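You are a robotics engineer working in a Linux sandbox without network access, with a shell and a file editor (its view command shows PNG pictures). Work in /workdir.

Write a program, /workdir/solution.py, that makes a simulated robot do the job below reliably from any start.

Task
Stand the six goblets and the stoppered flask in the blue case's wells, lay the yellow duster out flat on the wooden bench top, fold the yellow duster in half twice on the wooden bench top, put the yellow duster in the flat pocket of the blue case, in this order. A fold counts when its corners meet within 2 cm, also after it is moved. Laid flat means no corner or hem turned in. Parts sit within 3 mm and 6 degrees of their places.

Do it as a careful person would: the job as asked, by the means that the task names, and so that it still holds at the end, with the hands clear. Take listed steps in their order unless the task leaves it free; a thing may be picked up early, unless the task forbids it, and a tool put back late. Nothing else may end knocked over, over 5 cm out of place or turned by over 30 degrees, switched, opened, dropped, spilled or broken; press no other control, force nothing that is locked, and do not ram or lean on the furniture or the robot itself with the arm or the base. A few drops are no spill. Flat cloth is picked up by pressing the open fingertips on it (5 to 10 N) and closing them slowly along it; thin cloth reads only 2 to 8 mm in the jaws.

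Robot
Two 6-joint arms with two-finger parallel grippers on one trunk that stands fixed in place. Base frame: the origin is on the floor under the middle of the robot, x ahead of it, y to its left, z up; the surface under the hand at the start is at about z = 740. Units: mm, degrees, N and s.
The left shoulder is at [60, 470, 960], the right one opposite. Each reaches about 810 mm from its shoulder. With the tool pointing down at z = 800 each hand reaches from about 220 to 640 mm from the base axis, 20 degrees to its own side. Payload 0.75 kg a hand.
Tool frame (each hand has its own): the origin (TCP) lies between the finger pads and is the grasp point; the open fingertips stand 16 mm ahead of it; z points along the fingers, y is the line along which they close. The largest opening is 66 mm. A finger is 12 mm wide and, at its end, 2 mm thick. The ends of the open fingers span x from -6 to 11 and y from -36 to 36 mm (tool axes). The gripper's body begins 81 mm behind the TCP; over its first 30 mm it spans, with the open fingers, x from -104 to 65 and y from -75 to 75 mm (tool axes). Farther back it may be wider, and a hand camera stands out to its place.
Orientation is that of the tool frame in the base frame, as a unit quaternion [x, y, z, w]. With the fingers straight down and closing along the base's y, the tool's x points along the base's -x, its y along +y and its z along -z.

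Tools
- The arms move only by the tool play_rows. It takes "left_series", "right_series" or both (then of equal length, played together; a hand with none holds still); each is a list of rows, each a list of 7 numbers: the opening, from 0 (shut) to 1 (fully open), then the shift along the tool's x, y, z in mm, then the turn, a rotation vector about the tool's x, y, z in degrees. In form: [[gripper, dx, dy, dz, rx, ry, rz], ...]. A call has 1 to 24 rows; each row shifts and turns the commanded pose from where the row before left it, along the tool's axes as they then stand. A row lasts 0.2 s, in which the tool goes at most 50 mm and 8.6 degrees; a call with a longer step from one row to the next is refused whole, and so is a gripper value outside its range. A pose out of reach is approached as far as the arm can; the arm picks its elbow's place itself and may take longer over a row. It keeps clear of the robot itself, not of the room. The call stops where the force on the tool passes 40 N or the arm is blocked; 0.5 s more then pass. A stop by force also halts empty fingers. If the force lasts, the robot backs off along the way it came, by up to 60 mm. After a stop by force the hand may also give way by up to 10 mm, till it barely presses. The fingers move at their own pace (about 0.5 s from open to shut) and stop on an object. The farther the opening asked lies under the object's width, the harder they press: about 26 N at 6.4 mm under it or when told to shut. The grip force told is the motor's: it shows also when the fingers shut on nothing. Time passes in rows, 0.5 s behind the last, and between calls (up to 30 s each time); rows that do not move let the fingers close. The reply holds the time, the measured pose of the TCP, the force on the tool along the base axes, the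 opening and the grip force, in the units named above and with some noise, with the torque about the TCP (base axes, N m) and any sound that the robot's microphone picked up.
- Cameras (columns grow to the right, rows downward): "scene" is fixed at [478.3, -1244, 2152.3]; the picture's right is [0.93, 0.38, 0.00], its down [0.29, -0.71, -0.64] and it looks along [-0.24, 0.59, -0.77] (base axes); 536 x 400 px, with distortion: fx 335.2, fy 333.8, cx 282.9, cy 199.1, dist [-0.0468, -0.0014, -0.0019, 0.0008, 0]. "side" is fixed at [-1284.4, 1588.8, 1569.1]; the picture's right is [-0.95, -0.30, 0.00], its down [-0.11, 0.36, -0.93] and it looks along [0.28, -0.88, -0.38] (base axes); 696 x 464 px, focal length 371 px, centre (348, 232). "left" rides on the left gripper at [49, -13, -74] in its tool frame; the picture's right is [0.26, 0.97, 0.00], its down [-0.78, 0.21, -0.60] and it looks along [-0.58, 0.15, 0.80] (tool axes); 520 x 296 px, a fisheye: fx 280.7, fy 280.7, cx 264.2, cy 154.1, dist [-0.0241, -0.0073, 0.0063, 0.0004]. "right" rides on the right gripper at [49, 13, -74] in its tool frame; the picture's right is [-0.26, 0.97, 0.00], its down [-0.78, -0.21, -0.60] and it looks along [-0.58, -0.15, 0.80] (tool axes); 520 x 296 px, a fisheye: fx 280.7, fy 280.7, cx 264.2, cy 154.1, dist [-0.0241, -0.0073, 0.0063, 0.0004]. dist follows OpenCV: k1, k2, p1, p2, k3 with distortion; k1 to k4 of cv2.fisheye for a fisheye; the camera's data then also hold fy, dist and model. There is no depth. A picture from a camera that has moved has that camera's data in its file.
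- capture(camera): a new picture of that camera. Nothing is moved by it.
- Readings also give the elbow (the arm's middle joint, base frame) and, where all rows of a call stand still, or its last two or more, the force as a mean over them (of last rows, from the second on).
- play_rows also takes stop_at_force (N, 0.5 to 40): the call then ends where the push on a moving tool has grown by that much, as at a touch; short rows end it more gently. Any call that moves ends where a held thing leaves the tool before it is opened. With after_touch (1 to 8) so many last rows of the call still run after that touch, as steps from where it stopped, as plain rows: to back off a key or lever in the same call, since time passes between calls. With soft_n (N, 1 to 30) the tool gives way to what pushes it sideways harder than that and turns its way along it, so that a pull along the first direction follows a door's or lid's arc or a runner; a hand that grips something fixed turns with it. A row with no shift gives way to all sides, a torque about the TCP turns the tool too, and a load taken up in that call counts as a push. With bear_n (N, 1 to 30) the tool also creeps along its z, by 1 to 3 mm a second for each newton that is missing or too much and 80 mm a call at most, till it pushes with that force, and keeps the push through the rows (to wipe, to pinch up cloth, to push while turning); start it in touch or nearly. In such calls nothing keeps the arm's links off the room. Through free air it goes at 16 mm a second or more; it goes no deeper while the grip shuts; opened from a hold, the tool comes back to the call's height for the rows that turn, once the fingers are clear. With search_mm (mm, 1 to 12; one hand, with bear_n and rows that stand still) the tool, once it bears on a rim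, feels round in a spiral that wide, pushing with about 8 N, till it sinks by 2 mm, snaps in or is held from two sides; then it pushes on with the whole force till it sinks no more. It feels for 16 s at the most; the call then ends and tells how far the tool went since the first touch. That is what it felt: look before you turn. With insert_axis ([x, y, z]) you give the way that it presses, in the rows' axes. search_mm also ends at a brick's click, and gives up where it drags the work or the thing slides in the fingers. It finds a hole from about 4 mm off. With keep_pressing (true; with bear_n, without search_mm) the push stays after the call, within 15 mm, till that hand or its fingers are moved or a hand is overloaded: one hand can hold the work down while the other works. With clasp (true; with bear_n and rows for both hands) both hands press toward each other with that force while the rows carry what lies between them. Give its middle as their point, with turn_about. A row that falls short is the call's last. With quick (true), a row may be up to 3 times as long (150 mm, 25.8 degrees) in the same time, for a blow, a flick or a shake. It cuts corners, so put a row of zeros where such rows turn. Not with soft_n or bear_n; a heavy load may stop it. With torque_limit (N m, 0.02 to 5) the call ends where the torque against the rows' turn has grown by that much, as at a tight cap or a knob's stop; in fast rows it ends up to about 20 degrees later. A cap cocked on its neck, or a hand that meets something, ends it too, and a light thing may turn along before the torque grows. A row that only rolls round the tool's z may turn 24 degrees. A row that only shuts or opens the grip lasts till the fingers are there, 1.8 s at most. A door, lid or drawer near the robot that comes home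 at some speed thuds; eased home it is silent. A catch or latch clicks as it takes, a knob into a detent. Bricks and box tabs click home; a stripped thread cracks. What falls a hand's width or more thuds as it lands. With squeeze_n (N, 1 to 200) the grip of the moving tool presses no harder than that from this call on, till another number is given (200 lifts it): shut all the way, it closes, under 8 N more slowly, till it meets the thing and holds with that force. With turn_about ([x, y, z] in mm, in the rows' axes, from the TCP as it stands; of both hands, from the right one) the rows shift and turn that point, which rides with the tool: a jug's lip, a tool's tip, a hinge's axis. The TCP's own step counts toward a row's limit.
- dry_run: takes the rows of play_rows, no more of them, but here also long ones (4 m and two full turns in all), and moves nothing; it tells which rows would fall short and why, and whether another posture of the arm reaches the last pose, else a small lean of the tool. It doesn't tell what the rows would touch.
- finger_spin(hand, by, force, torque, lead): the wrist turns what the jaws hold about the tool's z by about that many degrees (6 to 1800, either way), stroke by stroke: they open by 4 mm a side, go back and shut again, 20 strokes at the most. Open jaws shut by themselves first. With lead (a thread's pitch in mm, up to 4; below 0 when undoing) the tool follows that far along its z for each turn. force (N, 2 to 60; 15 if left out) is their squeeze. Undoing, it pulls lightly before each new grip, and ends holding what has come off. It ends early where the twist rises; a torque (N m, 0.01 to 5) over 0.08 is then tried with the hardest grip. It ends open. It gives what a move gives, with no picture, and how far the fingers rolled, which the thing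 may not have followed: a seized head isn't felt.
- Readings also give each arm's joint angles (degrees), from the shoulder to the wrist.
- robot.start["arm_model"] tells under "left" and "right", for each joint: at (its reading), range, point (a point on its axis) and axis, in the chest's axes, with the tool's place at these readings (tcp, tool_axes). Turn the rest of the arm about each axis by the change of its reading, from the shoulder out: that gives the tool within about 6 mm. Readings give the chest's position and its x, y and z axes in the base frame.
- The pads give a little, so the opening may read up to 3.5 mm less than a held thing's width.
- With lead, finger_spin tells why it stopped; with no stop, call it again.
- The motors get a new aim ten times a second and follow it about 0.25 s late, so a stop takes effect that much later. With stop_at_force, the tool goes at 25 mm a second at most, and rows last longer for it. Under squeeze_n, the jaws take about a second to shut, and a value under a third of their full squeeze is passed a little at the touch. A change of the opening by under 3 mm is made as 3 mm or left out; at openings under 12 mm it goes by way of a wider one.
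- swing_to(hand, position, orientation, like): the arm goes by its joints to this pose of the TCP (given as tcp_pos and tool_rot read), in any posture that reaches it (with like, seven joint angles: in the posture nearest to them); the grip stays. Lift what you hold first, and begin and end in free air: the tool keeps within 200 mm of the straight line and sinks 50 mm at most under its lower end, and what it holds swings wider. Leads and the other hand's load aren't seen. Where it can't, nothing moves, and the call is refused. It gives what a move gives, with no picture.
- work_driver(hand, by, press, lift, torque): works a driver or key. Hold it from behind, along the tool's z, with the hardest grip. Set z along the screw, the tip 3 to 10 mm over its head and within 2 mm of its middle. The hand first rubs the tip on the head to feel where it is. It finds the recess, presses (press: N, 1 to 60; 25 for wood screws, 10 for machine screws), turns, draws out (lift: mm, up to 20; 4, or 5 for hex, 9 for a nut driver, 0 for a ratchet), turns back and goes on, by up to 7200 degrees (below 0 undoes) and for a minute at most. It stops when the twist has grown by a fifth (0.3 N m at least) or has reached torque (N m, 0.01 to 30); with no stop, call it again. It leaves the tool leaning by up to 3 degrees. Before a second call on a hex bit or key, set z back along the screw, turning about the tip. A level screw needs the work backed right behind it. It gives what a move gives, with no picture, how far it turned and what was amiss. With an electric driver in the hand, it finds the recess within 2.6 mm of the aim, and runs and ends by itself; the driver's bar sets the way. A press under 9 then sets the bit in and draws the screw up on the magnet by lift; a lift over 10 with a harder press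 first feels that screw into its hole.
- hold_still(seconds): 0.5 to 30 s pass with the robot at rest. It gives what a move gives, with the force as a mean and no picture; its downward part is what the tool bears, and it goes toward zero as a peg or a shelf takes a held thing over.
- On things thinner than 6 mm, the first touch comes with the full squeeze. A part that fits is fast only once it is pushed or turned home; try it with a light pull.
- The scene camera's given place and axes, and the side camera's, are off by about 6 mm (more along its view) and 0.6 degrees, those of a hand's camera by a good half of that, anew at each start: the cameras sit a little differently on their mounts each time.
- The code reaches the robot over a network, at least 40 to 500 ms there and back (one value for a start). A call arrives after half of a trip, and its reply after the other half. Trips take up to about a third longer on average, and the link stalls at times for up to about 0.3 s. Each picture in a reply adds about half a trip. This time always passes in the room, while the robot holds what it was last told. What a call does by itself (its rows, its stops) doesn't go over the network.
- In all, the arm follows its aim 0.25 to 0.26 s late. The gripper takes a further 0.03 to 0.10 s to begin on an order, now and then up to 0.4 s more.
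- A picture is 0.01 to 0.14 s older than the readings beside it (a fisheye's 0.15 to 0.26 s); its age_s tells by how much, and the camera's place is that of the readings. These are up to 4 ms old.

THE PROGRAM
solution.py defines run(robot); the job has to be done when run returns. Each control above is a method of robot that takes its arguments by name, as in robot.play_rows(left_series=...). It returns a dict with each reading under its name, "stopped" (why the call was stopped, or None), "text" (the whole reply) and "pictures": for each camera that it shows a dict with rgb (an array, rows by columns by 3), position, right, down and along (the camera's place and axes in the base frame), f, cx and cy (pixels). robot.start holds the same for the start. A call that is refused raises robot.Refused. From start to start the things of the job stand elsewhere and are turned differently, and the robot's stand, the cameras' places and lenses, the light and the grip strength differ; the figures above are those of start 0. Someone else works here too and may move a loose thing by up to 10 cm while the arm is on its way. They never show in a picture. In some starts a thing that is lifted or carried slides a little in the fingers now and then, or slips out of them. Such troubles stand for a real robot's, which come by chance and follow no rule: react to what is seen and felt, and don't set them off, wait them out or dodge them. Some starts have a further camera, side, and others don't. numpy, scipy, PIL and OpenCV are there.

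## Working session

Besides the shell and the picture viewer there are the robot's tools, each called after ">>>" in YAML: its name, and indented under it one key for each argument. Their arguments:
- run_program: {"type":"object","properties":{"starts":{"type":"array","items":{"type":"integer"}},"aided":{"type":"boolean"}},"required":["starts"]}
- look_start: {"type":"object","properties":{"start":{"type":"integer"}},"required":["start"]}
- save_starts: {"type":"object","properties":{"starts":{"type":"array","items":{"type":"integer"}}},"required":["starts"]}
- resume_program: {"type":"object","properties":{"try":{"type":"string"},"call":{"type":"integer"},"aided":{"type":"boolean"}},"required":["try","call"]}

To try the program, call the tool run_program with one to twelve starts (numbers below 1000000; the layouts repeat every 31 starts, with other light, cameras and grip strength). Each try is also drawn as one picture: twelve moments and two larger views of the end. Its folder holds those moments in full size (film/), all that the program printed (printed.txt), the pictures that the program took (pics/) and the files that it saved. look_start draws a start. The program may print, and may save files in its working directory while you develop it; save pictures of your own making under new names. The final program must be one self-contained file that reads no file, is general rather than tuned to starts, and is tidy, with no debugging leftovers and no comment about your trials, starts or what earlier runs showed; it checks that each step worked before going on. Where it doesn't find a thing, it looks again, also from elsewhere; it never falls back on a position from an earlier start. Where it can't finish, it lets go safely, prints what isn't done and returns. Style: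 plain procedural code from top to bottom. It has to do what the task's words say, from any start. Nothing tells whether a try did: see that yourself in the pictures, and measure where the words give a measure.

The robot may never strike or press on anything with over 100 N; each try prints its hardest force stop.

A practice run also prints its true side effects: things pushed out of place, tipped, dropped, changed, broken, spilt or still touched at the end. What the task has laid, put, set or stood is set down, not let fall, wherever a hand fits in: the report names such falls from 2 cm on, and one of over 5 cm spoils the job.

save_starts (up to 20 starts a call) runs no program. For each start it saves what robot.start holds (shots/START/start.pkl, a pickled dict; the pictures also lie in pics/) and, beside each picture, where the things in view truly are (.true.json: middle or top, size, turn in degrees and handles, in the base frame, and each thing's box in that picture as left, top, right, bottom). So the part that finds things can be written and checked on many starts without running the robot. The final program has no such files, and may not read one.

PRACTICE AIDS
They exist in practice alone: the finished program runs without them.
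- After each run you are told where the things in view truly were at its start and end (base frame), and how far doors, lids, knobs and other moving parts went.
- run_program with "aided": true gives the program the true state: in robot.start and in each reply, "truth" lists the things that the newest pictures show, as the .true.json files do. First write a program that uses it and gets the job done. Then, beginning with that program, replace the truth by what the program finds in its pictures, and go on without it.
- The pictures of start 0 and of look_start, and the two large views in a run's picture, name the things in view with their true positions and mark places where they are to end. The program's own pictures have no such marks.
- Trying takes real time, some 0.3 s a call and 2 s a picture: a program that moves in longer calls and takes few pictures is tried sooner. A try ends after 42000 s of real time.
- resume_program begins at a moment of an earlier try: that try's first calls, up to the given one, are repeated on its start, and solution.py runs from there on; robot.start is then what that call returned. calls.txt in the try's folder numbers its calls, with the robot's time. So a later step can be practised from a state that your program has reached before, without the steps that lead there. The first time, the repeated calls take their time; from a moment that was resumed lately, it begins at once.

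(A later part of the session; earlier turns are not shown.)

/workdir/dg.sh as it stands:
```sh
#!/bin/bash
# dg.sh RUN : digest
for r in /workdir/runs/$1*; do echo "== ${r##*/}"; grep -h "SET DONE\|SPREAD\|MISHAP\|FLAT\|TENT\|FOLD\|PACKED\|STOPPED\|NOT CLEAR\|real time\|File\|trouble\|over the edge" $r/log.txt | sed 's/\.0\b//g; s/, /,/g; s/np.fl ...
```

```bash
cd /workdir; cat src/h_set.py
```

```text
# ---------------------------------------------------------------- moving the goblets, the flask and its stopper

# For each kind: heights at which it is held, the point of the fingers that holds it, the opening before and after.
HOLDS = dict(goblet=((47, 52), (3, 0, 0), 54, 42), flask=((104,), (3, 0, 2), 50, 38), stopper=((20.5,), (4, 0, 11), 42, 32))
RODS = dict(goblet=[(0, 60, 17)], flask=[(0, 66, 25.5), (66, 107, 12.5)], stopper=[(0, 24, 11), (24, 39, 6)])
# A thing's way down to its place: aside, above, lean. The low edge of its foot enters a well first and finds the wall.
STRAIGHT = [(0, height, 0) for height in (26, 20, 15, 11, 8, 5, 2, 0, -2)]
WAYS_IN = dict(
    goblet=[(4.5, 30, 16), (4.5, 23, 16), (4.5, 17, 16), (4.5, 13, 16), (4.5, 10.5, 16), (3, 9.5, 16), (1, 8.5, 16),
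            (-1, 7, 16), (-1.5, 5, 13), (-1, 3, 9), (-0.5, 1.5, 5), (0, -0.5, 2), (0, -2, 0)],
    flask=[(4, 30, 9), (4, 23, 9), (4, 17, 9), (4, 13, 9), (4, 10.5, 9), (2.5, 9.5, 9), (1, 9, 9),
           (-0.5, 8, 8), (-1.5, 6.5, 6), (-1, 4.5, 3), (-0.5, 2, 1), (0, 0, 0), (0, -2, 0)],
    stopper=STRAIGHT)
ANY_TURN = range(-180, 180, 12)


def rods_of(things):
    return [(carry(thing["T"], a * UP), carry(thing["T"], b * UP), radius)
            for thing in things for a, b, radius in RODS[thing["kind"]]]


def rods_about(things, but=None):
    """What stands in the way: the stopper's block and these things."""
    block = carry(WORLD["board"], [*BLOCK, BOARD])
    return [(block, block + 14 * UP, 19)] + rods_of([thing for thing in things if thing is not but])


def is_upright(T):
    return T[2, 2] > 0.9


def tidied(T):
    """The same pose of a thing; if it lies, with its y axis level."""
    return T if is_upright(T) else pose(T[:3, 3], turn(2, heading(T[:3, 2])) @ turn(1, np.degrees(np.arccos(T[2, 2]))))


def skin(kind):
    """Points on a thing, in its own frame."""
    ring = np.array([toward(a) for a in range(0, 360, 30)])
    return np.vstack([h * UP + r * ring for h, r, _ in SHAPES[kind][1::2]])


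def room_for(points, rods):
    return min(rod_distance(points, *rod).min() for rod in rods)


def grips_on(thing):
    """Ways to hold a thing: poses of the tool in its frame."""
    heights, pad = HOLDS[thing["kind"]][:2]
    angles = [(0, tilt) for tilt in range(0, 51, 5)]
    if not is_upright(thing["T"]):
        pad = np.maximum(pad, (0, 0, 6))
        angles = [(yaw, tilt) for yaw in (0, 180) for tilt in range(-130, 131, 5)
                  if (thing["T"][:3, :3] @ aimed(yaw, tilt))[2, 2] < -0.6]
    return [pose(height * UP - aimed(*both) @ pad, aimed(*both)) for height in heights for both in angles]


def backed_off(T):
    """The pose from which the hand looks at what it is about to take at T."""
    return shifted(T, 22 * UP - 38 * T[:3, 2])


def ease(T):
    """From 0 down: how much the right arm is cramped, stretched or twisted at T."""
    if not reachable("right", T):
        return -np.inf
    q = true_joints("right", T, USUAL)
    wrist = T[:3, 3] - LINKS[5, 2] * T[:3, 2] - shoulder("right")
    limits = max(250 - length(wrist[:2]), 0) / 15 + max(44 - q[2], 0) / 2 + max(30 - q[4], 0) / 4
    return -limits - abs(q[3]) / 60 - abs(q[5]) / 60


def best_turn(T, grip, turns, width, rods):
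    """For a thing at T that may be turned on the spot: the merit of the best pose of the tool, and that pose."""
    best = (-np.inf, None)
    for angle in turns:
        at = nudged(T, np.r_[0, 0, 0, angle * (T[:3, 2] if is_upright(T) else UP)]) @ grip
        poses = backed_off(at), shifted(at, 35 * UP), shifted(at, 5 * toward(bearing("right", at[:3, 3])) - 4 * UP)
        if ease(at) + 12 > best[0] and all(reachable("right", P) for P in poses):
            room = clearance("right", at, width, rods)
            if room > 2 and min(clearance("right", P, width, rods) for P in poses[:2]) > 3:
                tried = sum(length(gap(at, P)) < 25 for P in WORLD["in vain"])
                best = max(best, (min(room, 12) + ease(at) - 6 * tried, at), key=lambda entry: entry[0])
    return best


def plan_transfer(candidates, goal, things):
    """Which of these things to bring to the goal, and how: (thing, grip, tool's pose to take it, its pose at the goal)."""
    best, placings = (-np.inf, None), {}
    for thing in candidates:
        _, _, before, after = HOLDS[thing["kind"]]
        rods = rods_about(things, thing)
        if room_for(carry(goal, skin(thing["kind"]))[-24:], rods) < 0:
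            continue
        for grip in grips_on(thing):
            if grip.tobytes() not in placings:
                placings[grip.tobytes()] = best_turn(goal, grip, ANY_TURN, after, rods)
            merit, leave = placings[grip.tobytes()]
            merit -= 5 * (1 + grip[2, 2]) + length((thing["T"] - goal)[:2, 3]) / 200 + 20 * (thing["share"] < 0.5)
            if merit + 12 > best[0]:
                more, at = best_turn(thing["T"], grip, ANY_TURN if is_upright(thing["T"]) else [0], before, rods)
                if merit + more > best[0]:
                    best = (merit + more, (thing, grip, at, leave @ inverse(grip)))
    dev_print("plan", round(best[0], 1), best[1] and [best[1][0]["kind"]] + [(T[:3, 3].round(), round(heading(T[:2, 1]) - 90), round(np.degrees(np.arccos(-T[2, 2])))) for T in (best[1][2], best[1][3] @ best[1][1])])  #DEV
    return best[1]


def free_places(kind, things):
    """Poses on free felt for a thing that needs another grip: standing, then lying level on either side."""
    spots = carry(WORLD["board"], level_grid(-90, 100, -260, -160, BOARD, 30.0).reshape(-1, 3))
    rods = rods_about(things)
    spots = sorted(spots, key=lambda spot: -min(room_for(spot[None] + 10 * UP, rods), 90) + 0.1 * abs(spot[0] - 450))[:3]
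    lying = [pose(spot + RADIUS[kind] * UP, turn(1, 90) @ turn(2, roll)) @ pose(-HEIGHT[kind] / 2 * UP)
             for spot in spots for roll in (0, 180)]
    return [pose(spot) for spot in spots] + lying


def next_job(things):
    """The next transfer, with the place that it fills, if any, and the other things; None if there is none."""
    home = {thing["place"]: thing["T"] for thing in things if thing.get("home")}
    goals = [(kind, well, well_pose(well)) for kind, well in PLACES if well not in home]
    if FLASK_WELL in home and "mouth" not in home:
        goals.append(("stopper", "mouth", pose(carry(home[FLASK_WELL], PLUGGED[:3, 3]))))
    for kind, place, goal in goals:
        loose = [dict(thing, T=tidied(thing["T"])) for thing in things if thing["kind"] == kind and not thing.get("home")]
        scene = loose + [thing for thing in things if thing["kind"] != kind or thing.get("home")]
        lying = [thing for thing in loose if not is_upright(thing["T"])]
        for candidates, T, filled in [(loose, goal, place)] + [(lying, T, None) for T in free_places(kind, things)]:
            plan = plan_transfer(candidates, T, scene) if candidates else None
            if plan:
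                return (*plan, filled, [thing for thing in scene if thing is not plan[0]])
    return None


def travel(T, rods, load=None):
    """Bring the right hand to T: up, across and down, as low as it and its load stay clear."""
    anchor("right")
    start, width = tool("right"), max(ARM["right"]["width"], ARM["right"]["grip"])
    goal = true_joints("right", T, USUAL)

    def room(q):
        P = true_tool("right", q)
        points = carry(P, np.vstack([FINGERTIP] + ([] if load is None else [load])))
        return min(clearance("right", P, width, rods), case_distance(points).min(), points[:, 2].min() - BENCH,
                   room_for(points, rods))

    if goal is None:
        raise Trouble("a pose of the right hand is out of its reach")
    first_room, last_room = (min(room(q) - 2, 1) for q in (ARM["right"]["q"], goal))
    for height in min(start[2, 3], T[2, 3]) + np.array([0, 20, 35, 50, 65, 80, 100, 125, 150, 180, 220]):
        first, last = (raised("right", P, height - P[2, 3]) if height > P[2, 3] else P for P in (start, T))
        up = joint_path("right", line(start, first, 16))
        down = joint_path("right", [T] + line(T, last, 16), goal)
        if up is None or down is None:
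            continue
        across = joint_path("right", line(first, last, 26), up[-1])
        if across is None or np.abs(across[-1] - down[-1]).max() > 1:
            across = joint_line("right", down[-1], up[-1])
        if all(room(q) > least for path, least in ((up[-1:] + across, 7), (up[1:], first_room), (down[2:], last_room))
               for q in path):
            dev_print("travel at", round(height), "rows", len(up), len(across), len(down))  #DEV
            return follow({"right": up * (first is not start) + across + down[-2::-1] * (last is not T)}, rest=1)
    raise Trouble("the right hand finds no clear way")


# Where to look: the frame and the spot in it, the camera's heading and its distance.
SET_VIEWS = [("case", 120, 30, 20, 350), ("case", 90, 30, 55, 340), ("board", -30, -290, 30, 370), ("board", 0, -180, -25, 370)]
MORE_VIEWS = [("board", 170, -330, 0, 330), ("board", -120, -340, -30, 330), ("board", -140, -170, 60, 330),
              ("case", -70, 20, 45, 330), ("board", 170, -130, 25, 300)]


def survey_set(spots=SET_VIEWS):
    """Look over case and board; returns the things found."""
    views = []
    for frame, x, y, yaw, distance in spots:
        spot = carry(WORLD[frame], [x, y, RIM])
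        poses = [viewing_pose("right", spot, yaw, tilt, distance) for tilt in range(-15, 45, 5)]
        T = next((T for T in poses if ease(T) > -4), poses[-1])
        ARM["right"]["grip"] = FULL
        if views:
            go("right", T, rest=2)
        else:
            travel(T, WORLD.get("rods") or rods_about([]))
        views.append(snap("right"))
        views[-1]["tag"] = "set"  #DEV
        if len(views) == 1:
            refind_case(views[0])
        else:
            follow_case(views[-1], 0.3)
    things = find_set(views)
    WORLD["rods"] = rods_about(things)
    for view in views: view["things"] = things  #DEV
    return things


def look_closely(thing, at, others):
    """Look at a thing from just before the pose `at`; returns its pose, or None if it is not there."""
    kind = thing["kind"]
    ARM["right"]["grip"] = HOLDS[kind][2]
    travel(backed_off(at), rods_about(others + [thing]))
    play({"right": still_rows("right", 1)})
    view = snap("right")
    eye = view["T"][:3, 3]
    leave_out([view], [other for other in others if length(other["T"][:3, 3] - eye) < length(thing["T"][:3, 3] - eye)])
    T, share = fit_thing([view], kind, thing["T"], (5, 5, 1, 0.5, 0.5, 0.5) if is_upright(thing["T"]) else LOOSE, 6.0)
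    if kind == "stopper" and "place" not in thing or not is_upright(thing["T"]):
        anew = fit_resting([view], kind, carry(thing["T"], (19 if kind == "stopper" else 8) * UP), 7.0)
        T, share = max((T, share + 0.08), anew, key=lambda fit: fit[1])
    if "place" in thing:
        T, share = max((T, share), fit_thing([view], kind, thing["T"], (4, 4, 3, 8, 8, 1), 6.0), key=lambda fit: fit[1])
    dev_print("take", kind, T is not None and gap(T, thing["T"]).round(1), round(share, 2)); view["things"] = [dict(kind=kind, T=T)] * (T is not None); view["tag"] = "take"  #DEV
    return tidied(T) if share > 0.4 else None


def take(kind, T, at, planned):
    """Close the fingers at `at` on the thing at T; returns the pose of the tool in its frame, or None."""
    why = move("right", at, speed=12, rest=1)
    if length(gap(tool("right"), at)[:3]) > 1.5 and not why:
        why = move("right", at, rest=1)
    dev_print(" at", gap(tool("right"), at).round(1))  #DEV
    if why or length(gap(tool("right"), at)[:3]) > 5:
        return None
    held = inverse(tool("right")) @ T
    held[1, 3] -= carry(held, HOLDS[kind][0][0] * UP)[1]
    set_grip("right", 0)
    dev_print(" shut", ARM["right"]["width"], gap(tool("right"), at).round(1))  #DEV
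    grip = inverse(held)
    return pose([0, 0, 0], turn(2, heading(planned[:2, 1]) - heading(grip[:2, 1]))) @ grip if holding() else None


def holding():
    return ARM["right"]["width"] > 12


def see_held(load, others):
    """Look at the held thing and note how it lies in the fingers now; returns the picture."""
    view, kind = snap("right"), load["kind"]
    hand, pad = view["T"] @ inverse(mount("right")), pose(HOLDS[kind][1])
    held = hand @ inverse(load["grip"])

    def fit(guess, spread):
        T, share = fit_thing([view], kind, guess, spread, 5.0)
        return T, share * min(len(edges_in_view(view, kind, T)[0]) / len(edges_in_view(view, kind, held)[0]), 1)

    T, share = fit(held, (2, 2, 3, 4, 4, 1))
    if share < 0.4:
        slid = max((fit(hand @ pad @ pose([0, 0, 0], turn(1, angle)) @ inverse(load["grip"] @ pad) @ pose(down * UP),
                        (3, 3, 3, 5, 5, 1)) for angle in range(-30, 31, 10) for down in (-6, 0, 6)), key=lambda found: found[1])
        T, share = slid if slid[1] > max(share + 0.15, 0.42) else (T if share > 0.33 else held, share)
    dev_print("held", gap(T, held).round(1), round(share, 2)); view["things"] = [dict(kind=kind, T=T)]; view["tag"] = "held"  #DEV
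    load["grip"] = inverse(T) @ hand
    leave_out([view], [dict(kind=kind, T=T)])
    view["hidden"] = thing_shadow(view, others + [dict(kind=kind, T=T)]) | finger_shadow(view)
    return view


def way_down(goal, grip, way, side):
    """The tool's poses that lead a held thing to its goal, leaning toward `side` on the way."""
    return [pose(goal[:3, 3] - aside * toward(side) + height * UP, spin(lean * toward(side + 90)) @ goal[:3, :3]) @ grip
            for aside, height, lean in way]


def best_side(kind, goal, grip, way, rods):
    """The side toward which a thing leans best; if all is equal, toward the camera."""
    def merit(side):
        poses = way_down(goal, grip, way, side)[:8:3]
        room = min(min(clearance("right", P, HOLDS[kind][3] - 8, rods), room_for(carry(P @ inverse(grip), skin(kind)), rods))
                   for P in poses)
        return min(room, 10) + min(ease(P) for P in poses) + 2 * toward(side) @ (goal @ grip)[:3, 0]
    return max(range(0, 360, 15), key=merit)


def goal_in_view(view, goal, others):
    """Where a goal in a well or in the flask's mouth lies for the arm, as a picture from above it shows."""
    if goal[2, 3] > RIM:
        flask = next(other["T"] for other in others if other["kind"] == "flask")
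        T, share = fit_thing([view], "flask", flask, (2, 2, 1, 0.5, 0.5, 0.5), 4.0)
        dev_print(" flask", gap(T, flask).round(1), round(share, 2)); view["things"].append(dict(kind="flask", T=T))  #DEV
        return carry(T, PLUGGED[:3, 3]) if share > 0.3 else goal[:3, 3]
    modelled, case = view["T"], WORLD["case"]
    follow_case(view, 1.0)
    goal[:] = WORLD["case"] @ inverse(case) @ goal
    return carry(modelled @ inverse(view["T"]), goal[:3, 3])


def press_down(T):
    """Press the right hand down toward T, harder step by step, and keep it from wandering aside meanwhile."""
    arm = ARM["right"]
    aim = joints_for("right", arm["command"], arm["q"])
    for _ in range(10):
        here, places, axes = chain("right", arm["q"])
        above = tool("right")[2, 3] - T[2, 3]
        level = true_joints("right", shifted(T, above * UP), arm["q"])
        if arm["force"][2] > 25 or above < -3 and arm["force"][2] > 18 or level is None:
            break
        levers = np.cross(axes, here[:3, 3] - places)[:, 2] / 1000
        aim = aim + 0.7 * (level - arm["q"]) - 4 * np.degrees(levers / STIFFNESS)
        rows = rows_between(arm["command"], chain("right", aim)[0], arm["grip"])
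        arm["command"] = chain("right", aim)[0]
        if play({"right": rows + still_rows("right", 2)}):
            return
        dev_press(T, aim)  #DEV
    arm["command"], pressing = chain("right", arm["q"])[0], arm["command"]
    play({"right": rows_between(pressing, arm["command"], arm["grip"])})


def bring_over(load, goal, way, rods):
    """Carry the held thing to where its way down begins; returns the side toward which it leans."""
    side = best_side(load["kind"], goal, load["grip"], way, rods)
    travel(way_down(goal, load["grip"], way, side)[0], rods, carry(inverse(load["grip"]), skin(load["kind"])))
    return side


def put_down(load, goal, place, others):
    """Bring the held thing to its goal and let go of it there; it stays in the hand if it will not go down."""
    kind, rods = load["kind"], rods_about(others)
    way = WAYS_IN[kind] if place else STRAIGHT
    side = bring_over(load, goal, way, rods)
    for along, across in ((0, 0), (0, 0), (-1.5, 0), (0, 2), (0, -2), (2, 0)):
        if not holding():
            return
        grip, view = load["grip"], see_held(load, others)
        spot = goal_in_view(view, goal, others) if place else goal[:3, 3]
        poses = way_down(pose(spot + turn(2, side) @ [along, across, 0], goal[:3, :3]), load["grip"], way, side)
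        if length(gap(grip, load["grip"])[3:]) > 8 or joint_path("right", poses) is None:
            _, leave = best_turn(goal, load["grip"], ANY_TURN, HOLDS[kind][3], rods)
            if leave is None:
                return
            goal = leave @ inverse(load["grip"])
            side = bring_over(load, goal, way, rods)
            continue
        dev_print(" side", side, "aim", (spot - goal[:3, 3]).round(1), along, across)  #DEV
        why = trace("right", poses, rest=1)
        above = (tool("right") @ inverse(load["grip"]))[2, 3] - spot[2]
        dev_print(" down", ((tool("right") @ inverse(load["grip"]))[:3, 3] - spot) @ turn(2, side), ARM["right"]["force"], ARM["right"]["width"])  #DEV
        if above < (8 if place == "mouth" else 3.5) and not why:
            if place == "mouth":
                press_down(shifted(poses[-1], 2 * UP))
            WORLD["seated"] += [place] * holding()
            WORLD["rods"] = rods + rods_of([dict(kind=kind, T=goal)])
            load.clear()
            set_grip("right", HOLDS[kind][3])
            return
        if why:
            move("right", raised("right", tool("right"), 12))
            anchor("right")
        move("right", poses[0], speed=8, rest=1)
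        if above > 15:
            return


def set_aside(load, others):
    """Put a held thing that did not go into its place down on free felt, standing or else lying."""
    for spot in free_places(load["kind"], others):
        _, leave = best_turn(spot, load["grip"], ANY_TURN, HOLDS[load["kind"]][3], rods_about(others))
        if leave is not None:
            return put_down(load, leave @ inverse(load["grip"]), None, others)


def back_off():
    """Draw the right hand out from what it has put down or missed."""
    T = tool("right")
    move("right", backed_off(T) if reachable("right", backed_off(T)) else raised("right", T, 50), speed=14)


def transfer(thing, planned, at, goal, place, others):
    """Take a thing and put it down at its goal. Returns the things anew if it lay otherwise than planned."""
    kind, load = thing["kind"], {}
    T = look_closely(thing, at, others)
    if T is None:
        WORLD["misses"].append(middle_of(kind, thing["T"]))
        return None
    if T[:3, 2] @ thing["T"][:3, 2] < 0.97:
        return others + [dict(thing, T=T, share=1.0)]
    WORLD["seated"] = [filled for filled in WORLD["seated"] if filled not in (place, thing.get("place"))]
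    grip = take(kind, T, shifted(at, T[:3, 3] - thing["T"][:3, 3]) if is_upright(T) else T @ planned, planned)
    if grip is not None:
        load.update(kind=kind, grip=grip)
        try:
            put_down(load, goal, place, others)
        except Trouble as trouble:
            dev_print("trouble", trouble)  #DEV
            print("The %s did not go into its place: %s." % (kind, trouble))
        if load and holding():
            WORLD["in vain"].append(goal @ planned)
            set_aside(load, others)
        if load and holding():
            raise Trouble("the %s in the right hand cannot be put down" % kind)
    if grip is None or load:
        set_grip("right", HOLDS[kind][2])
    back_off()
    return None


def stand_set():
    """Stand the goblets and the flask in their wells and the stopper in the flask."""
    things, searches = survey_set(), 0
    for _ in range(32):
        dev_mark("set%d" % _)  #DEV
        if sum(bool(thing.get("home")) for thing in things) == len(PLACES) + 1:
            dev_print("SET DONE")  #DEV
            return
        job = next_job(things)
        if job is None:
            searches += 1
            if searches > 3:
                break
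            things = survey_set(SET_VIEWS + MORE_VIEWS[::(-1) ** searches])
            continue
        try:
            things = transfer(*job) or survey_set()
        except Trouble as trouble:
            dev_print("trouble", trouble)  #DEV
            if ARM["right"]["grip"] == 0 and holding():
                raise
            things = survey_set()
        WORLD["in vain"].append(job[2])
    raise Trouble("not all of the goblets, the flask and its stopper could be found and reached")
```

```bash
cd /workdir; cat src/g_set_see.py src/i_run.py src/t_full.py src/t_set.py src/t_lib.py
```

```text
# ---------------------------------------------------------------- seeing the goblets, the flask and its stopper

# Each thing's outline from foot to top: height, radius, and 1 where the band from there on is brass.
SHAPES = dict(
    goblet=np.array([(0, 0, 1), (0, 14.9, 1), (3.5, 14.9, 1), (6.5, 7.5, 1), (10, 4.2, 1), (14, 3.8, 1), (20, 5, 1),
                     (23, 4.2, 1), (27, 7.5, 0), (29.5, 12, 0), (35, 15.2, 0), (45, 16.4, 0), (60, 16.9, 1), (60, 0, 1)]),
    flask=np.array([(0, 0, 0), (0, 22.5, 0), (20, 24.3, 0), (40, 25.4, 0), (50, 24.5, 0), (58, 22, 0), (65, 18, 0),
                    (72, 13, 0), (78, 10.3, 0), (90, 9.6, 0), (102, 10, 1), (104, 12.3, 1), (107, 12.3, 1), (107, 0, 1)]),
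    stopper=np.array([(0, 0, 1), (0, 5.3, 1), (3, 6.6, 1), (12, 6.7, 1), (12, 11, 1), (23, 11, 1), (24.5, 6.5, 1),
                      (27, 4.8, 1), (31, 5.6, 1), (35, 3.8, 1), (39.3, 0, 1)]))
HEIGHT = {kind: shape[-1, 0] for kind, shape in SHAPES.items()}
RADIUS = {kind: shape[:, 1].max() for kind, shape in SHAPES.items()}
WELL_FLOOR = 768.0
BLOCK = (115, -243)              # the stopper's wooden block, in the board's frame


def brassiness(view):
    """1 where a pixel shows brass or a glint on it, else 0; nan where the fingers may be."""
    if "brass" not in view:
        r, g, b = np.moveaxis(cv2.GaussianBlur(view["image"], (0, 0), 0.6) + 6, -1, 0)
        golden = np.clip((np.log(g / b) - 0.5 * np.log(r / g) - 0.31) / 0.25, 0, 1) * np.clip((r - 62) / 25, 0, 1)
        _, labels, sizes, _ = cv2.connectedComponentsWithStats(np.uint8((b > 160) & (b > 0.87 * np.maximum(r, g))))
        paper = grown((sizes[labels, 4] > 900) & (labels > 0), 1)
        glint = np.clip((g - 172) / 20, 0, 1) * np.clip((1.16 - r / g) / 0.04, 0, 1) * ~paper
        view["brass"] = np.where(finger_shadow(view), np.nan, np.maximum(golden, glint) * (r > 0.95 * g)).astype(np.float32)
    return view["brass"]


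def paint(mask, view, points):
    """Mark what a convex body covers in a picture."""
    pixels = np.clip(project(view, points), -2000, 2000)
    cv2.fillConvexPoly(mask, cv2.convexHull(np.rint(pixels).astype(np.int32)), 1)


def finger_shadow(view):
    mask = np.zeros(view["rgb"].shape[:2], np.uint8)
    if view["width"] < FULL - 3:
        points = finger_points(view["width"])
        for side in (points[:, 1] > 0, points[:, 1] < 0):
            paint(mask, view, carry(view["T"] @ inverse(mount(view["hand"])), points[side]))
    return grown(mask, 3) | ARM[view["hand"]]["fingers"]


def thing_shadow(view, things):
    """The pixels that these things cover."""
    mask = np.zeros(view["rgb"].shape[:2], np.uint8)
    ring = np.array([toward(a) for a in range(0, 360, 20)])
    for thing in things:
        rings = [carry(thing["T"], h * UP + (r + 1.5) * ring) for h, r, _ in SHAPES[thing["kind"]]]
        for lower, upper in zip(rings, rings[1:]):
            paint(mask, view, np.vstack([lower, upper]))
    return grown(mask, 2)


def thing_edges(kind, eye):
    """A thing's outline and mouth as seen from `eye` (its own frame): points, tangents, normals, brass or not."""
    h, r, brass = SHAPES[kind].T
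    dh, dr, off, side = np.diff(h), np.diff(r), np.hypot(eye[0], eye[1]) + 1e-6, np.arctan2(eye[1], eye[0])
    found = []
    for i in range(len(dh)):
        steps = int(np.hypot(dh[i], dr[i]) / 2 + 1)
        for t in (np.arange(steps) + 0.5) / steps if dh[i] > 0 else ():
            hi, ri = h[i] + t * dh[i], r[i] + t * dr[i]
            cosine = (ri + dr[i] / dh[i] * (eye[2] - hi)) / off
            if abs(cosine) < 1:
                found += [(hi, ri, s * np.arccos(cosine), dr[i], 0, dh[i], brass[i]) for s in (-1, 1)]
        if i and dh[i - 1] * dr[i] < dr[i - 1] * dh[i]:
            angles = np.linspace(0, 2 * np.pi, int(np.pi * r[i]), endpoint=False)
            below, above = (dh[k] * (off * np.cos(angles) - r[i]) > dr[k] * (eye[2] - h[i]) for k in (i - 1, i))
            edge = (below != above) | (above & (brass[i] > brass[i - 1]))
            found += [(h[i], r[i], a, 0, 1, 0, brass[i] if up else brass[i - 1]) for a, up in zip(angles[edge], above[edge])]
    hi, ri, angle, outward, round_, upward, golden = np.array(found).T
    normals = np.stack([np.cos(angle + side), np.sin(angle + side), 0 * angle], 1)
    points = ri[:, None] * normals + hi[:, None] * UP
    tangents = unit(outward[:, None] * normals + round_[:, None] * np.cross(UP, normals) + upward[:, None] * UP)
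    reach = np.r_[-np.arange(1, 45, 1.5), np.arange(1, 45, 1.5)]
    ray = (points + 0.7 * normals)[:, None] + reach[:, None] * unit(eye - points)[:, None]
    hit = np.hypot(ray[..., 0], ray[..., 1]) < np.interp(ray[..., 2], h, r, left=-1, right=-1)
    alike = brass[np.clip(np.searchsorted(h, ray[..., 2]) - 1, 0, None)] == golden[:, None]
    first_behind = np.argmax(hit & (reach < 0), axis=1)
    rows = np.arange(len(points))
    seen = ~np.any(hit & (reach > 0), axis=1) & ~(hit & alike)[rows, first_behind]
    return points[seen], tangents[seen], normals[seen], golden[seen] > 0


def sunken(points, eye):
    """Which points in a well are hidden by its edge."""
    p, e = (carry(inverse(WORLD["case"]), v) for v in (points, eye))
    top = p + (e - p) * ((INSERT - p[:, 2]) / (e[2] - p[:, 2]))[:, None]
    outside = (np.linalg.norm(top[:, None, :2] - WELLS[:, :2], axis=-1) - WELLS[:, 2]).min(1)
    return (p[:, 2] < INSERT + 1) & (p[:, 0] > 30) & (np.abs(p[:, 1]) < 96) & (outside > -1.5)


def edges_in_view(view, kind, T):
    """A thing's edge points (its own frame), their pixels, their normals in the picture, and which are brass."""
    camera = inverse(T) @ view["T"]
    edges = thing_edges(kind, camera[:3, 3])
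    hidden = sunken(carry(T, edges[0]), view["T"][:3, 3])
    points, tangents, normals, golden = (column[~hidden] for column in edges)
    return (points, *edge_normals(view, camera, points, tangents, normals), golden)


def pixels_a_mm(view, point):
    return view["f"] / length(view["T"][:3, 3] - point)


def find_thing_edges(view, kind, T, reach):
    """Look for a thing's edges within `reach` mm: points, where they show, normals, weights; how many should show."""
    points, at, n, golden = edges_in_view(view, kind, T)
    brass = brassiness(view)
    use = ~np.isnan(sample(brass, at + 2 * n, np.nan) + sample(brass, at - 2 * n, np.nan))
    points, at, n, golden = points[use], at[use], n[use], golden[use]
    if not len(points):
        return points, at, n, np.zeros(0), 0
    reach = np.ceil(max(reach * pixels_a_mm(view, middle_of(kind, T)), 2))
    offsets = np.arange(-reach - 2, reach + 2.1, 0.5)
    colours = profiles(view["image"], at, n, offsets)
    gold = np.nan_to_num(profiles(brass, at, n, offsets), nan=0.5)
    slope, true_slope = (2 * np.linalg.norm(gaussian_filter1d(c, 1.3, axis=1, order=1), axis=-1)[:, 4:-4]
                         for c in (colours, colours ** 2))
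    inner, outer = colours[:, :-8].max(-1), colours[:, 8:].max(-1)
    likely = np.where(golden[:, None], np.maximum(gold[:, :-8], gold[:, 2:-6]) - gold[:, 8:] - 0.3,
                      np.clip((outer - inner) / 30, 0, 0.7) * (inner < 125) * (gold[:, :-8] < 0.5))
    shift, merit = best_steps(true_slope, np.sqrt(slope) * np.maximum(likely, 0), offsets[4:-4])
    good = merit > 0.5
    return points[good], (at + shift[:, None] * n)[good], n[good], np.where(golden, 1.0, 0.3)[good], np.where(golden, 1.0, 0.3).sum()


def middle_of(kind, T):
    return carry(T, HEIGHT[kind] / 2 * UP)


def fit_thing(views, kind, guess, spread, reach=4.0):
    """Fit a thing's pose to its edges, within `spread` (mm, degrees) of a guess; with the share of edges that fit."""
    centre = pose(HEIGHT[kind] / 2 * UP)
    prior, M, share = np.diag(np.asarray(spread, float) ** -2), guess @ centre, 0.0
    for within in [mm for mm in (reach, reach / 2) if mm > 1.6] + [1.5, 1.0]:
        edges = [(view, *find_thing_edges(view, kind, M @ inverse(centre), within)) for view in views]
        expected = sum(edge[-1] for edge in edges)
        edges = [(view, points - centre[:3, 3], *rest) for view, points, *rest in edges if len(points)]
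        if expected < 12 or not edges:
            return guess, 0.0

        def misses(pose_):
            return np.concatenate([((found - project(view, carry(pose_, points))) * n).sum(1) / pixels_a_mm(view, M[:3, 3])
                                   for view, points, found, n, _, _ in edges])

        weights = np.concatenate([edge[4] for edge in edges])
        pixel = np.concatenate([np.full(len(points), 1 / pixels_a_mm(view, M[:3, 3])) for view, points, *_ in edges])
        J = np.stack([(misses(M) - misses(nudged(M, 0.01 * e))) / 0.01 for e in np.eye(6)], 1)
        scale = np.maximum(0.25 + 0.3 * pixel, within / 3.5)
        for _ in range(6):
            miss = misses(M)
            w = weights / (1 + (miss / scale) ** 2) / (2 * scale) ** 2
            M = nudged(M, np.linalg.solve(J.T @ (w[:, None] * J) + prior, J.T @ (w * miss) + prior @ gap(guess @ centre, M)))
        share = float(weights[np.abs(misses(M)) < 0.4 + 0.6 * pixel].sum() / expected)
    return M @ inverse(centre), share


def support(spot):
    """The height of what lies under a spot."""
    x, y, _ = carry(inverse(WORLD["case"]), [spot[0], spot[1], 0])
    if abs(x) < 155 and abs(y) < 100:
        return POCKET if x < 30 else INSERT
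    x, y, _ = carry(inverse(WORLD["board"]), [spot[0], spot[1], 0])
    return BOARD if abs(x) < 166 and -294 < y < 108 else BENCH


def standing(spot, level=None):
    return pose([spot[0], spot[1], support(spot) if level is None else level])


UPRIGHT = (5, 5, 0.3, 0.3, 0.3, 0.3)


def brass_spots(views, level, radius):
    """The places on a level where all pictures show a patch of brass that wide, the best first."""
    grid = carry(WORLD["board"], level_grid(-215, 290, -430, 110, level, 2.0))
    seen = np.array([sample(brassiness(view), project(view, grid), np.nan) for view in views])
    total, count = np.nansum(seen, axis=0), np.float32((~np.isnan(seen)).sum(0))
    inner, outer = (cv2.filter2D(total, -1, kernel) / (cv2.filter2D(count, -1, kernel) + 0.3 * kernel.sum())
                    for kernel in (np.float32(disk(int(r / 2))) for r in (radius, 1.7 * radius)))
    score, spots = inner - outer, []
    while score.max() > 0.12 and len(spots) < 14:
        spots.append(grid[np.unravel_index(score.argmax(), score.shape)])
        score[np.linalg.norm(grid - spots[-1], axis=-1) < 22] = 0
    return spots


def leave_out(views, things):
    """From now on, pay no heed to the pixels of these things in the pictures."""
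    for view in views:
        view["brass"] = np.where(thing_shadow(view, things), np.nan, brassiness(view)).astype(np.float32)


def resting_poses(kind, spot):
    """The ways a thing can lie, or the stopper stand, with its brass about a spot."""
    level = support(spot)
    if length((spot - carry(WORLD["board"], [*BLOCK, 0]))[:2]) < 20:
        return [standing(carry(WORLD["board"], [*BLOCK, 0]), level + 2)] * (kind == "stopper")
    rests = dict(goblet=[(88, 8, 15.2)], stopper=[(90, 19, 11), (117, 19, 11)])[kind]
    poses = [pose([spot[0], spot[1], level + height], turn(2, yaw) @ turn(1, tilt)) @ pose(-along * UP)
             for tilt, along, height in rests for yaw in range(0, 360, 15)]
    return poses + [standing(spot)] * (kind == "stopper")


def match_thing(views, kind, poses, reach=12.0):
    """Of these poses, shifted along the bench, the one whose brass outline suits the pictures best."""
    shifts = level_grid(-reach, reach + 1, -reach, reach + 1, 0, 1.5).reshape(-1, 3)
    best = (0.0, None)
    for T in poses:
        total, count = np.zeros(len(shifts)), np.zeros(len(shifts))
        for view in views:
            _, at, n, golden = edges_in_view(view, kind, T)
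            middle = middle_of(kind, T)
            moved = at[golden] + (project(view, middle + shifts) - project(view, middle))[:, None]
            step = max(1.4 * pixels_a_mm(view, middle), 1.5) * n[golden]
            brass = brassiness(view)
            contrast = sample(brass, moved - step, np.nan) - sample(brass, moved + step, np.nan)
            total += np.nansum(contrast, axis=1)
            count += (~np.isnan(contrast)).sum(1)
        score = total / (count + 8)
        best = max(best, (score.max(), shifted(T, shifts[score.argmax()])), key=lambda entry: entry[0])
    return best


def find_standing(views):
    """The goblets and the flask that stand outside the wells."""
    things = []
    for kind, level, radius in (("goblet", BOARD + 56, 16), ("flask", BOARD + 103, 12)):
        for spot in brass_spots(views, level, radius):
            T, share = fit_thing(views, kind, standing(spot), UPRIGHT, 7.0)
            dev_print(" ", kind, spot.round(), T[:3, 3].round(1), round(share, 2))  #DEV
            if share > 0.33 and all(length((T - other["T"])[:2, 3]) > 25 for other in things):
                things.append(dict(kind=kind, T=T, share=share))
        leave_out(views, things)
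    return things


LOOSE = (5, 5, 1.5, 6, 6, 10)


def fit_resting(views, kind, spot, reach=12.0):
    """The pose of a stopper, or of a goblet on its side, about a spot; with the share of its edges that fit."""
    score, T = match_thing(views, kind, resting_poses(kind, spot), reach)
    if T is None:
        return None, 0.0
    T = shifted(T, (support(middle_of(kind, T)) - support(spot)) * UP)
    T, share = fit_thing(views, kind, T, UPRIGHT if T[2, 2] > 0.9 else LOOSE)
    dev_print("  resting", kind, spot.round(), round(score, 2), middle_of(kind, T).round(1), T[:3, 2].round(2).tolist(), round(share, 2))  #DEV
    return T, (share + score) / 2


def find_resting(views, missing):
    """The likeliest of what lies about for the missing kinds; less likely where a close look found nothing."""
    things = []
    for spot in brass_spots(views, BOARD + 8, 10)[:7]:
        share, kind, T = max(((fit[1], kind, fit[0]) for kind in set(missing) for fit in [fit_resting(views, kind, spot)]),
                             key=lambda entry: entry[0])
        if share > 0.4:
            share -= 0.15 * sum(length(middle_of(kind, T) - miss) < 15 for miss in WORLD["misses"])
            things.append(dict(kind=kind, T=T, share=share))
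            leave_out(views, things[-1:])
    things.sort(key=lambda thing: -thing["share"])
    return [thing for kind in set(missing) for thing in [t for t in things if t["kind"] == kind][:missing.count(kind)]]


PLACES = [("goblet", well) for well in GOBLET_WELLS] + [("flask", FLASK_WELL)]
PLUGGED = pose(95 * UP)          # the stopper's pose in the flask's frame


def well_pose(well):
    return pose(carry(WORLD["case"], [*well, WELL_FLOOR]))


def found_at(views, kind, place, T):
    """The thing that stands in a place with the pose T, or on its edge; `home` tells whether it sits right."""
    (low, low_share), (high, high_share) = (fit_thing(views, kind, shifted(T, height * UP), (2, 2, 0.8, 5, 5, 1), 5.0)
                                            for height in (0, 10))
    off = gap(low @ pose(HEIGHT[kind] / 2 * UP), T @ pose(HEIGHT[kind] / 2 * UP))
    felt = place in WORLD["seated"]
    home = low_share > high_share - 0.1 * felt and (felt or length(off[:2]) < 2.5 and length(off[3:5]) < 5)
    dev_print("  place", place, "%.2f/%.2f" % (low_share, high_share), low_share > 0.2 and off.round(1), "%.1f,%.0f" % (length(off[:2]), length(off[3:5])))  #DEV
    if max(low_share, high_share) < (0.3 if felt else 0.45 if place == "mouth" else 0.38):
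        return []
    return [dict(kind=kind, T=T if home else low if low_share > high_share else high, share=1.0, place=place, home=home)]


def find_set(views):
    """All things of the set that these pictures show."""
    things = [thing for kind, well in PLACES for thing in found_at(views, kind, well, well_pose(well))]
    for flask in [thing for thing in things if thing["kind"] == "flask"]:
        things += found_at(views, "stopper", "mouth", flask["T"] @ PLUGGED)
    leave_out(views, things)
    things += find_standing(views)
    kinds = [thing["kind"] for thing in things]
    missing = ["goblet"] * (6 - kinds.count("goblet")) + ["stopper"] * (1 - kinds.count("stopper"))
    return things + (find_resting(views, missing) if missing else [])


# ---------------------------------------------------------------- the job

def get_ready(robot):
    """Let each arm learn its errors from the case, with the other one out of its way."""
    wake_up(robot)
    for hand in ("right", "left"):
        park(OTHER[hand])
        calibrate(hand)
    park("left")


def let_go_safely():
    """Set down whatever is still held, and take both hands clear."""
    if ARM["right"]["grip"] == 0 and holding():
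        anchor("right")
        move("right", raised("right", tool("right"), BENCH + 5 - tip_of("right")[2]), speed=8, stop_at_force=14)
        set_grip("right", 46)
    put_duster_down()


def run(robot):
    undone = ["the goblets and the stoppered flask are not all in their wells", "the duster is not folded and in the pocket"]
    try:
        get_ready(robot)
        stand_set()
        undone.pop(0)
        see_to_duster()
        print("The job is done.")
    except Trouble as trouble:
        print("Stopped, because %s. Not done: %s." % (trouble, "; ".join(undone)))
        dev_print("STOPPED", trouble)  #DEV
    try:
        let_go_safely()
    except Trouble as trouble:
        print("The hands are not both clear: %s." % trouble)
        dev_print("NOT CLEAR", trouble)  #DEV


def main(robot):
    DEV["until"] = 2100
    JOB(robot)
    dev_now("END")
def main(robot):
    if not dev_resume(robot):
        wake_up(robot)
        park("left"); calibrate("right"); dev_mark("calr")
    stand_set()


def dev_begin(robot):
    if not dev_resume(robot):
        wake_up(robot)
        park("left"); calibrate("right"); park("right"); calibrate("left")
        anchor("left"); dev_mark("cal")
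```

```bash
cd /workdir; cat src/z_dev.py build.sh; cat v/sh.py v/t1.py
```

```text
# ---------------------------------------------------------------- development harness
import pickle, time, traceback
DEV = dict(views=[], calls=[], lines=[], n=0)
RESUME = None
np.set_printoptions(linewidth=200, suppress=True, precision=1)


class Spy:
    def __init__(self, robot):
        self._r, self.start, self.Refused = robot, robot.start, robot.Refused
        DEV["truth"] = robot.start.get("truth"); DEV["clock"] = robot.start.get("clock")

    def __getattr__(self, name):
        def call(**k):
            r = getattr(self._r, name)(**k)
            DEV["n"] += 1
            if "left_torque" in r: self._last = {a: np.array(b) for a, b in r.items() if "torque" in a}
            DEV["truth"] = r.get("truth")
            for t in dev_truth("blue presentation case"): WORLD.setdefault("true_case", np.r_[t["centre"][:2], 0])
            DEV["clock"] = r.get("clock", DEV.get("clock"))
            DEV["calls"].append((DEV["n"], name, {a: b for a, b in k.items() if "series" not in a}, r["text"], r.get("truth")))
            return r
        return call


def dev_print(*a):
    DEV["lines"].append("[%d %.0fs] " % (DEV["n"], DEV.get("clock") or 0) + " ".join(str(x) for x in a))
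    if (DEV.get("clock") or 0) > DEV.get("until", 1e9):
        DEV.pop("until"); raise SystemError("dev clock")


def dev_view(view):
    view["id"] = len(DEV["views"]); view["call"] = DEV["n"]; view["truth"] = DEV.get("truth")
    view["tools"] = {h: tool(h) for h in ARM}; view["mount"] = mount(view["hand"]); view["case"] = WORLD.get("case")
    DEV["views"].append(view)


def dev_truth(name):
    return [t for t in DEV.get("truth") or [] if t["name"] == name]


def dev_map():
    """truth frame -> program frame"""
    return WORLD["board"] @ pose(-WORLD["true_case"])


def dev_cloth():
    t = dev_truth("yellow duster")
    if not t:
        dev_scene(); t = dev_truth("yellow duster")
    if not t:
        return None
    return carry(dev_map(), t[0]["own_corners"])


def dev_report(tag):
    t = dev_truth("yellow duster")
    if t:
        c = dev_cloth()
        dev_print(tag, "open", t[0]["lies_open"], "top", t[0]["top_z"], "corners", c.round().tolist(),
                  "sides", [round(length(c[i] - c[(i + 1) % 4])) for i in range(4)] + [round(length(c[i] - c[i + 2])) for i in range(2)], {k: v for k, v in t[0].items() if k not in ("name", "centre", "corners", "top_z", "own_corners", "lies_open", "box")})


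def dev_now(tag=None):
    dev_scene()
    if tag: dev_report(tag)
    return dev_cloth()


def dev_mark(name):
    take_readings(WORLD["robot"].play_rows(left_series=still_rows("left", 1)))
    dev_print("MARK", name, "call", DEV["n"])
    pickle.dump((DEV["n"], ARM, {k: v for k, v in WORLD.items() if k not in ("robot", "views")}), open("mark_%s.pkl" % name, "wb"))


def dev_resume(robot):
    if not RESUME:
        return False
    import base64
    marks = [pickle.loads(base64.b64decode(m)) for m in RESUME]
    def off(m):
        if "left_tcp_pos" not in robot.start: return 0
        return sum(length(chain(h, m[1][h]["q"])[0][:3, 3] - robot.start[h + "_tcp_pos"]) for h in ARM)
    DEV["n"], arm, world = min(marks, key=off)
    for h in ARM: ARM[h].update(arm[h])
    WORLD.update(world); WORLD["robot"] = robot; WORLD.setdefault("board", WORLD["case"]); WORLD.setdefault("misses", []); WORLD.setdefault("seated", []); WORLD.setdefault("in vain", [])
    if "left_tcp_pos" in robot.start:
        take_readings(robot.start)
        for h in ARM:
            if np.abs(ARM[h]["q"] - arm[h]["q"]).max() > 0.5: ARM[h].update(anchored=False, command=chain(h, ARM[h]["q"])[0], grip=0.0 if ARM[h]["width"] < 10 else FULL); anchor(h)
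    if "lens" not in ARM["left"]: v = snap("left"); ARM["left"]["lens"] = {k: v[k] for k in ("f", "fy", "cx", "cy", "dist")}; DEV["views"].clear()
    return True


def dev_scene():
    WORLD["robot"].capture(camera="scene")


def dev_save():
    for v in DEV["views"]:
        for k in [k for k, x in v.items() if k != "rgb" and isinstance(x, np.ndarray) and x.size > 20000]:
            del v[k]
    pickle.dump(dict(views=DEV["views"], calls=DEV["calls"], arm=ARM, world={k: v for k, v in WORLD.items() if k != "robot"},
                     extra=DEV.get("extra"), shown=DEV.get("shown")), open("log.pkl", "wb"))
    open("log.txt", "w").write("\n".join(DEV["lines"]) + "\n")


JOB = run


def run(robot):
    t = time.time()
    try:
        main(Spy(robot))
    except Exception:
        dev_print(" | ".join(l.strip() for l in traceback.format_exc().splitlines() if "File" in l or ":" in l[:25])[-330:]); print(traceback.format_exc()[-80:])
    dev_print("real time", round(time.time() - t))
    dev_save()


def dev_draw(shape, flat, views, truth=None, centre=None):
    c = np.rint(centre if centre is not None else (shape["middle"] if shape else np.array([450, 250])))
    G = level_grid(c[0] - 200, c[0] + 200, c[1] - 200, c[1] + 200, BENCH + 1, 1.0)[::-1, ::-1]
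    im = np.zeros((400, 400, 3), np.float32); done = np.zeros((400, 400), bool)
    for v in views:
        v.setdefault("image", v["rgb"].astype(np.float32))
        px = project(v, G); ok = sample((~ARM[v["hand"]]["fingers"]).astype(np.float32), px) > 0.99
        im[ok & ~done] = sample(v["image"], px)[ok & ~done]; done |= ok
    im = im.astype(np.uint8).copy()
    P = lambda p: (int(round(c[1] + 199 - p[1])), int(round(c[0] + 199 - p[0])))
    if shape:
        for p, d in zip(shape["outline"][::3], shape["doubtful"][::3]): cv2.circle(im, P(p), 0, (255, 0, 0) if d else (0, 0, 255), -1)
    if truth is not None:
        for i, p in enumerate(truth):
            cv2.circle(im, P(p), 4, (0, 160, 0) if p[2] < 745 else (255, 0, 0), 1); cv2.putText(im, str(i), (P(p)[0] + 4, P(p)[1] - 4), 0, 0.4, (0, 110, 0), 1)
    return im


def dev_shape(shape, flat, tag="map", centre=None):
    views = [v for v in DEV["views"][DEV.get("mapped", 0):] if not v.get("board") and v["width"] > 60 and v["T"][2, 3] > 950][-5:] if tag == "map" else DEV["views"][-1:]
    DEV["mapped"] = len(DEV["views"])
    t = dev_truth("yellow duster")
    v = DEV["views"][-1]; v["tag"] = tag; v["group"] = [w["id"] for w in views]
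    DEV.setdefault("shown", {})[v["id"]] = dev_draw(shape, flat, views, dev_cloth() if t and "true_case" in WORLD else None, centre)
    dev_print(tag, "view", v["id"], "n", len(views), "area", shape and shape["area"], "open", t and t[0]["lies_open"])


def dev_press(T, aim):
    arm = ARM["right"]
    dev_print("press", gap(tool("right"), T).round(1), "F", arm["force"], arm["width"])


def dev_folded(tag, shape, frame=None):
    if shape is None: return dev_print(tag, "no shape")
    frame = frame_of(shape) if frame is None else frame
    c = dev_cloth(); t = dev_truth("yellow duster")[0] if c is not None else None
    text = ""
    if c is not None:
        d = {(i, j): length(c[i] - c[j]) for i in range(4) for j in range(i)}
        text = "open %.2f corners %s" % (t["lies_open"], c.round().astype(int).tolist())
        text += " APART %s" % sorted(round(v) for v in d.values() if v < 100)
    dev_print(tag, "area", round(shape["area"]), "sides", sides_of(frame).round().astype(int).tolist(), "dents", dents_of(shape, frame).round().astype(int).tolist(), text)


def dev_hems(hand, inward, reaches):
    c = dev_cloth() if dev_truth("yellow duster") else None
    text = ""
    if c is not None:
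        f = toward(heading(inward) + 90 * SIDE[hand])[:2]; d = c[:, :2] - tip_of(hand)[:2]
        own = np.argsort(d @ inward)[:2]; text = "true %s along %s" % (np.sort(d[own] @ f).round(1), (d[own] @ inward)[np.argsort(d[own] @ f)].round())
    dev_print("hems", hand, "view", len(DEV["views"]) - 1, np.round(reaches, 1), text, "tilt", round(stance(tool(hand))[4]))


def dev_budget():
    DEV["mishaps"] = DEV.get("mishaps", 0) + 1
    if DEV["mishaps"] > DEV.get("budget", 99): raise SystemError("dev budget")
#!/bin/bash
# build.sh TESTFILE [MARK.pkl ...] : development build (the mark that fits robot.start is used)
cd /workdir; cat src/[a-s]_*.py src/z_dev.py src/t_lib.py src/$1.py > solution.py; shift
if [ -n "$1" ]; then echo "RESUME = []" >> solution.py; fi
for m in "$@"; do echo "RESUME.append('$(base64 -w0 $m)')" >> solution.py; python3 -c "import pickle;print('$m call',pickle.load(open('$m','rb'))[0])"; done
python3 -c "import solution"
# sh.py RUN cols scale tags/ids : views with the fitted things (and the wells) drawn in
from t1 import *
d=setup(sys.argv[1]); sel=[]
for p in sys.argv[4].split(','):
    if '~' in p: a,b=p.split('~'); sel+=d['views'][int(a or 0):(int(b) if b else None)]
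    elif p.lstrip('-').isdigit(): sel.append(d['views'][int(p)])
    else: sel+=[v for v in d['views'] if v.get('tag')==p]
sel=sorted(sel,key=lambda v:v['id'])[int(sys.argv[5]) if len(sys.argv)>5 else 0:][:int(sys.argv[6]) if len(sys.argv)>6 else 12]
ims=[]
for v in sel:
    WORLD['case']=v['case']; im=draw(v,v.get('things',[]),2)
    if 'seen' in v:
        P=case_edges(carry(inverse(v['case']),v['seen'][:3,3]),False)[0]
        for p in project(v,carry(v['case'],P),v['seen']): cv2.circle(im,tuple(np.clip(np.rint((p+.5)*2-.5),-99,9999).astype(int)),1,(0,255,0),-1)
    ims.append(im)
montage(ims,int(sys.argv[2]),'/workdir/v/a.png',float(sys.argv[3])/2,["%d c%d %s"%(v['id'],v['call'],v.get('tag','')) for v in sel])
from prof import *
import solution as S, glob
def setup(r):
    d=load(r)
    for h in ARM: ARM[h].update(d['arm'][h])
    WORLD.clear(); WORLD.update(d['world']); WORLD.setdefault('board',WORLD['case']); WORLD['misses']=[]; return d
def draw(v,things,s=1):
    im=cv2.resize(v['rgb'][:,:,::-1],None,fx=s,fy=s,interpolation=cv2.INTER_CUBIC).copy()
    for t in things:
        _,at,n,g=edges_in_view(v,t['kind'],t['T'])
        for p,k in zip(at,g): cv2.circle(im,tuple(np.rint((p+.5)*s-.5).astype(int)),0 if s<2 else 1,(255,0,0) if k else (255,255,0),-1)
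    return im
KIND={'small goblet':'goblet','engraved flask':'flask','flask stopper':'stopper'}
if __name__=="__main__":
  for r in sorted(glob.glob('/workdir/runs/031*')):
    r=r.split('/')[-1]; d=setup(r); V=[v for v in d['views'] if v.get('tag')=='survey']
    DEV['lines'].clear(); t0=time.time()
    th=find_standing(V); dt=time.time()-t0
    out=[]
    for t in d['extra']:
        if t.get('late') and not t['tilt'] and 'stop' not in t['name']:
            c=[x for x in th if x['kind']==KIND[t['name']] and length((x['T'][:3,3]-t['centre'])[:2])<10]
            out.append("%s %.2f"%((c[0]['T'][:2,3]-t['centre'][:2]).round(1),c[0]['share']) if c else 'MISS')
    print(r,len(th),'%.1fs'%dt,out); print('    rejected',sorted([float(l.split()[-1]) for l in DEV['lines'] if float(l.split()[-1])<=.36])[::-1][:6])
```

```bash
cd /workdir; ./dg.sh 082_start6 2>/dev/null | cut -c1-260 | tail -60
```

```text
== 082_start6
[214 452s] SET DONE
[219 463s] SPREAD
[313 659s] MISHAP the hanging duster's lowest corner was missed
[325 688s] SPREAD
[584 1264s] MISHAP no two neighbouring corners were found
[597 1294s] SPREAD
[865 1886s] MISHAP no two neighbouring corners were found
[878 1911s] SPREAD
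[968 2104s] tion.py",line 3011,in main | File "solution.py",line 2812,in run | File "solution.py",line 2052,in see_to_duster | File "solution.py",line
[968 2104s] real time 6796
```

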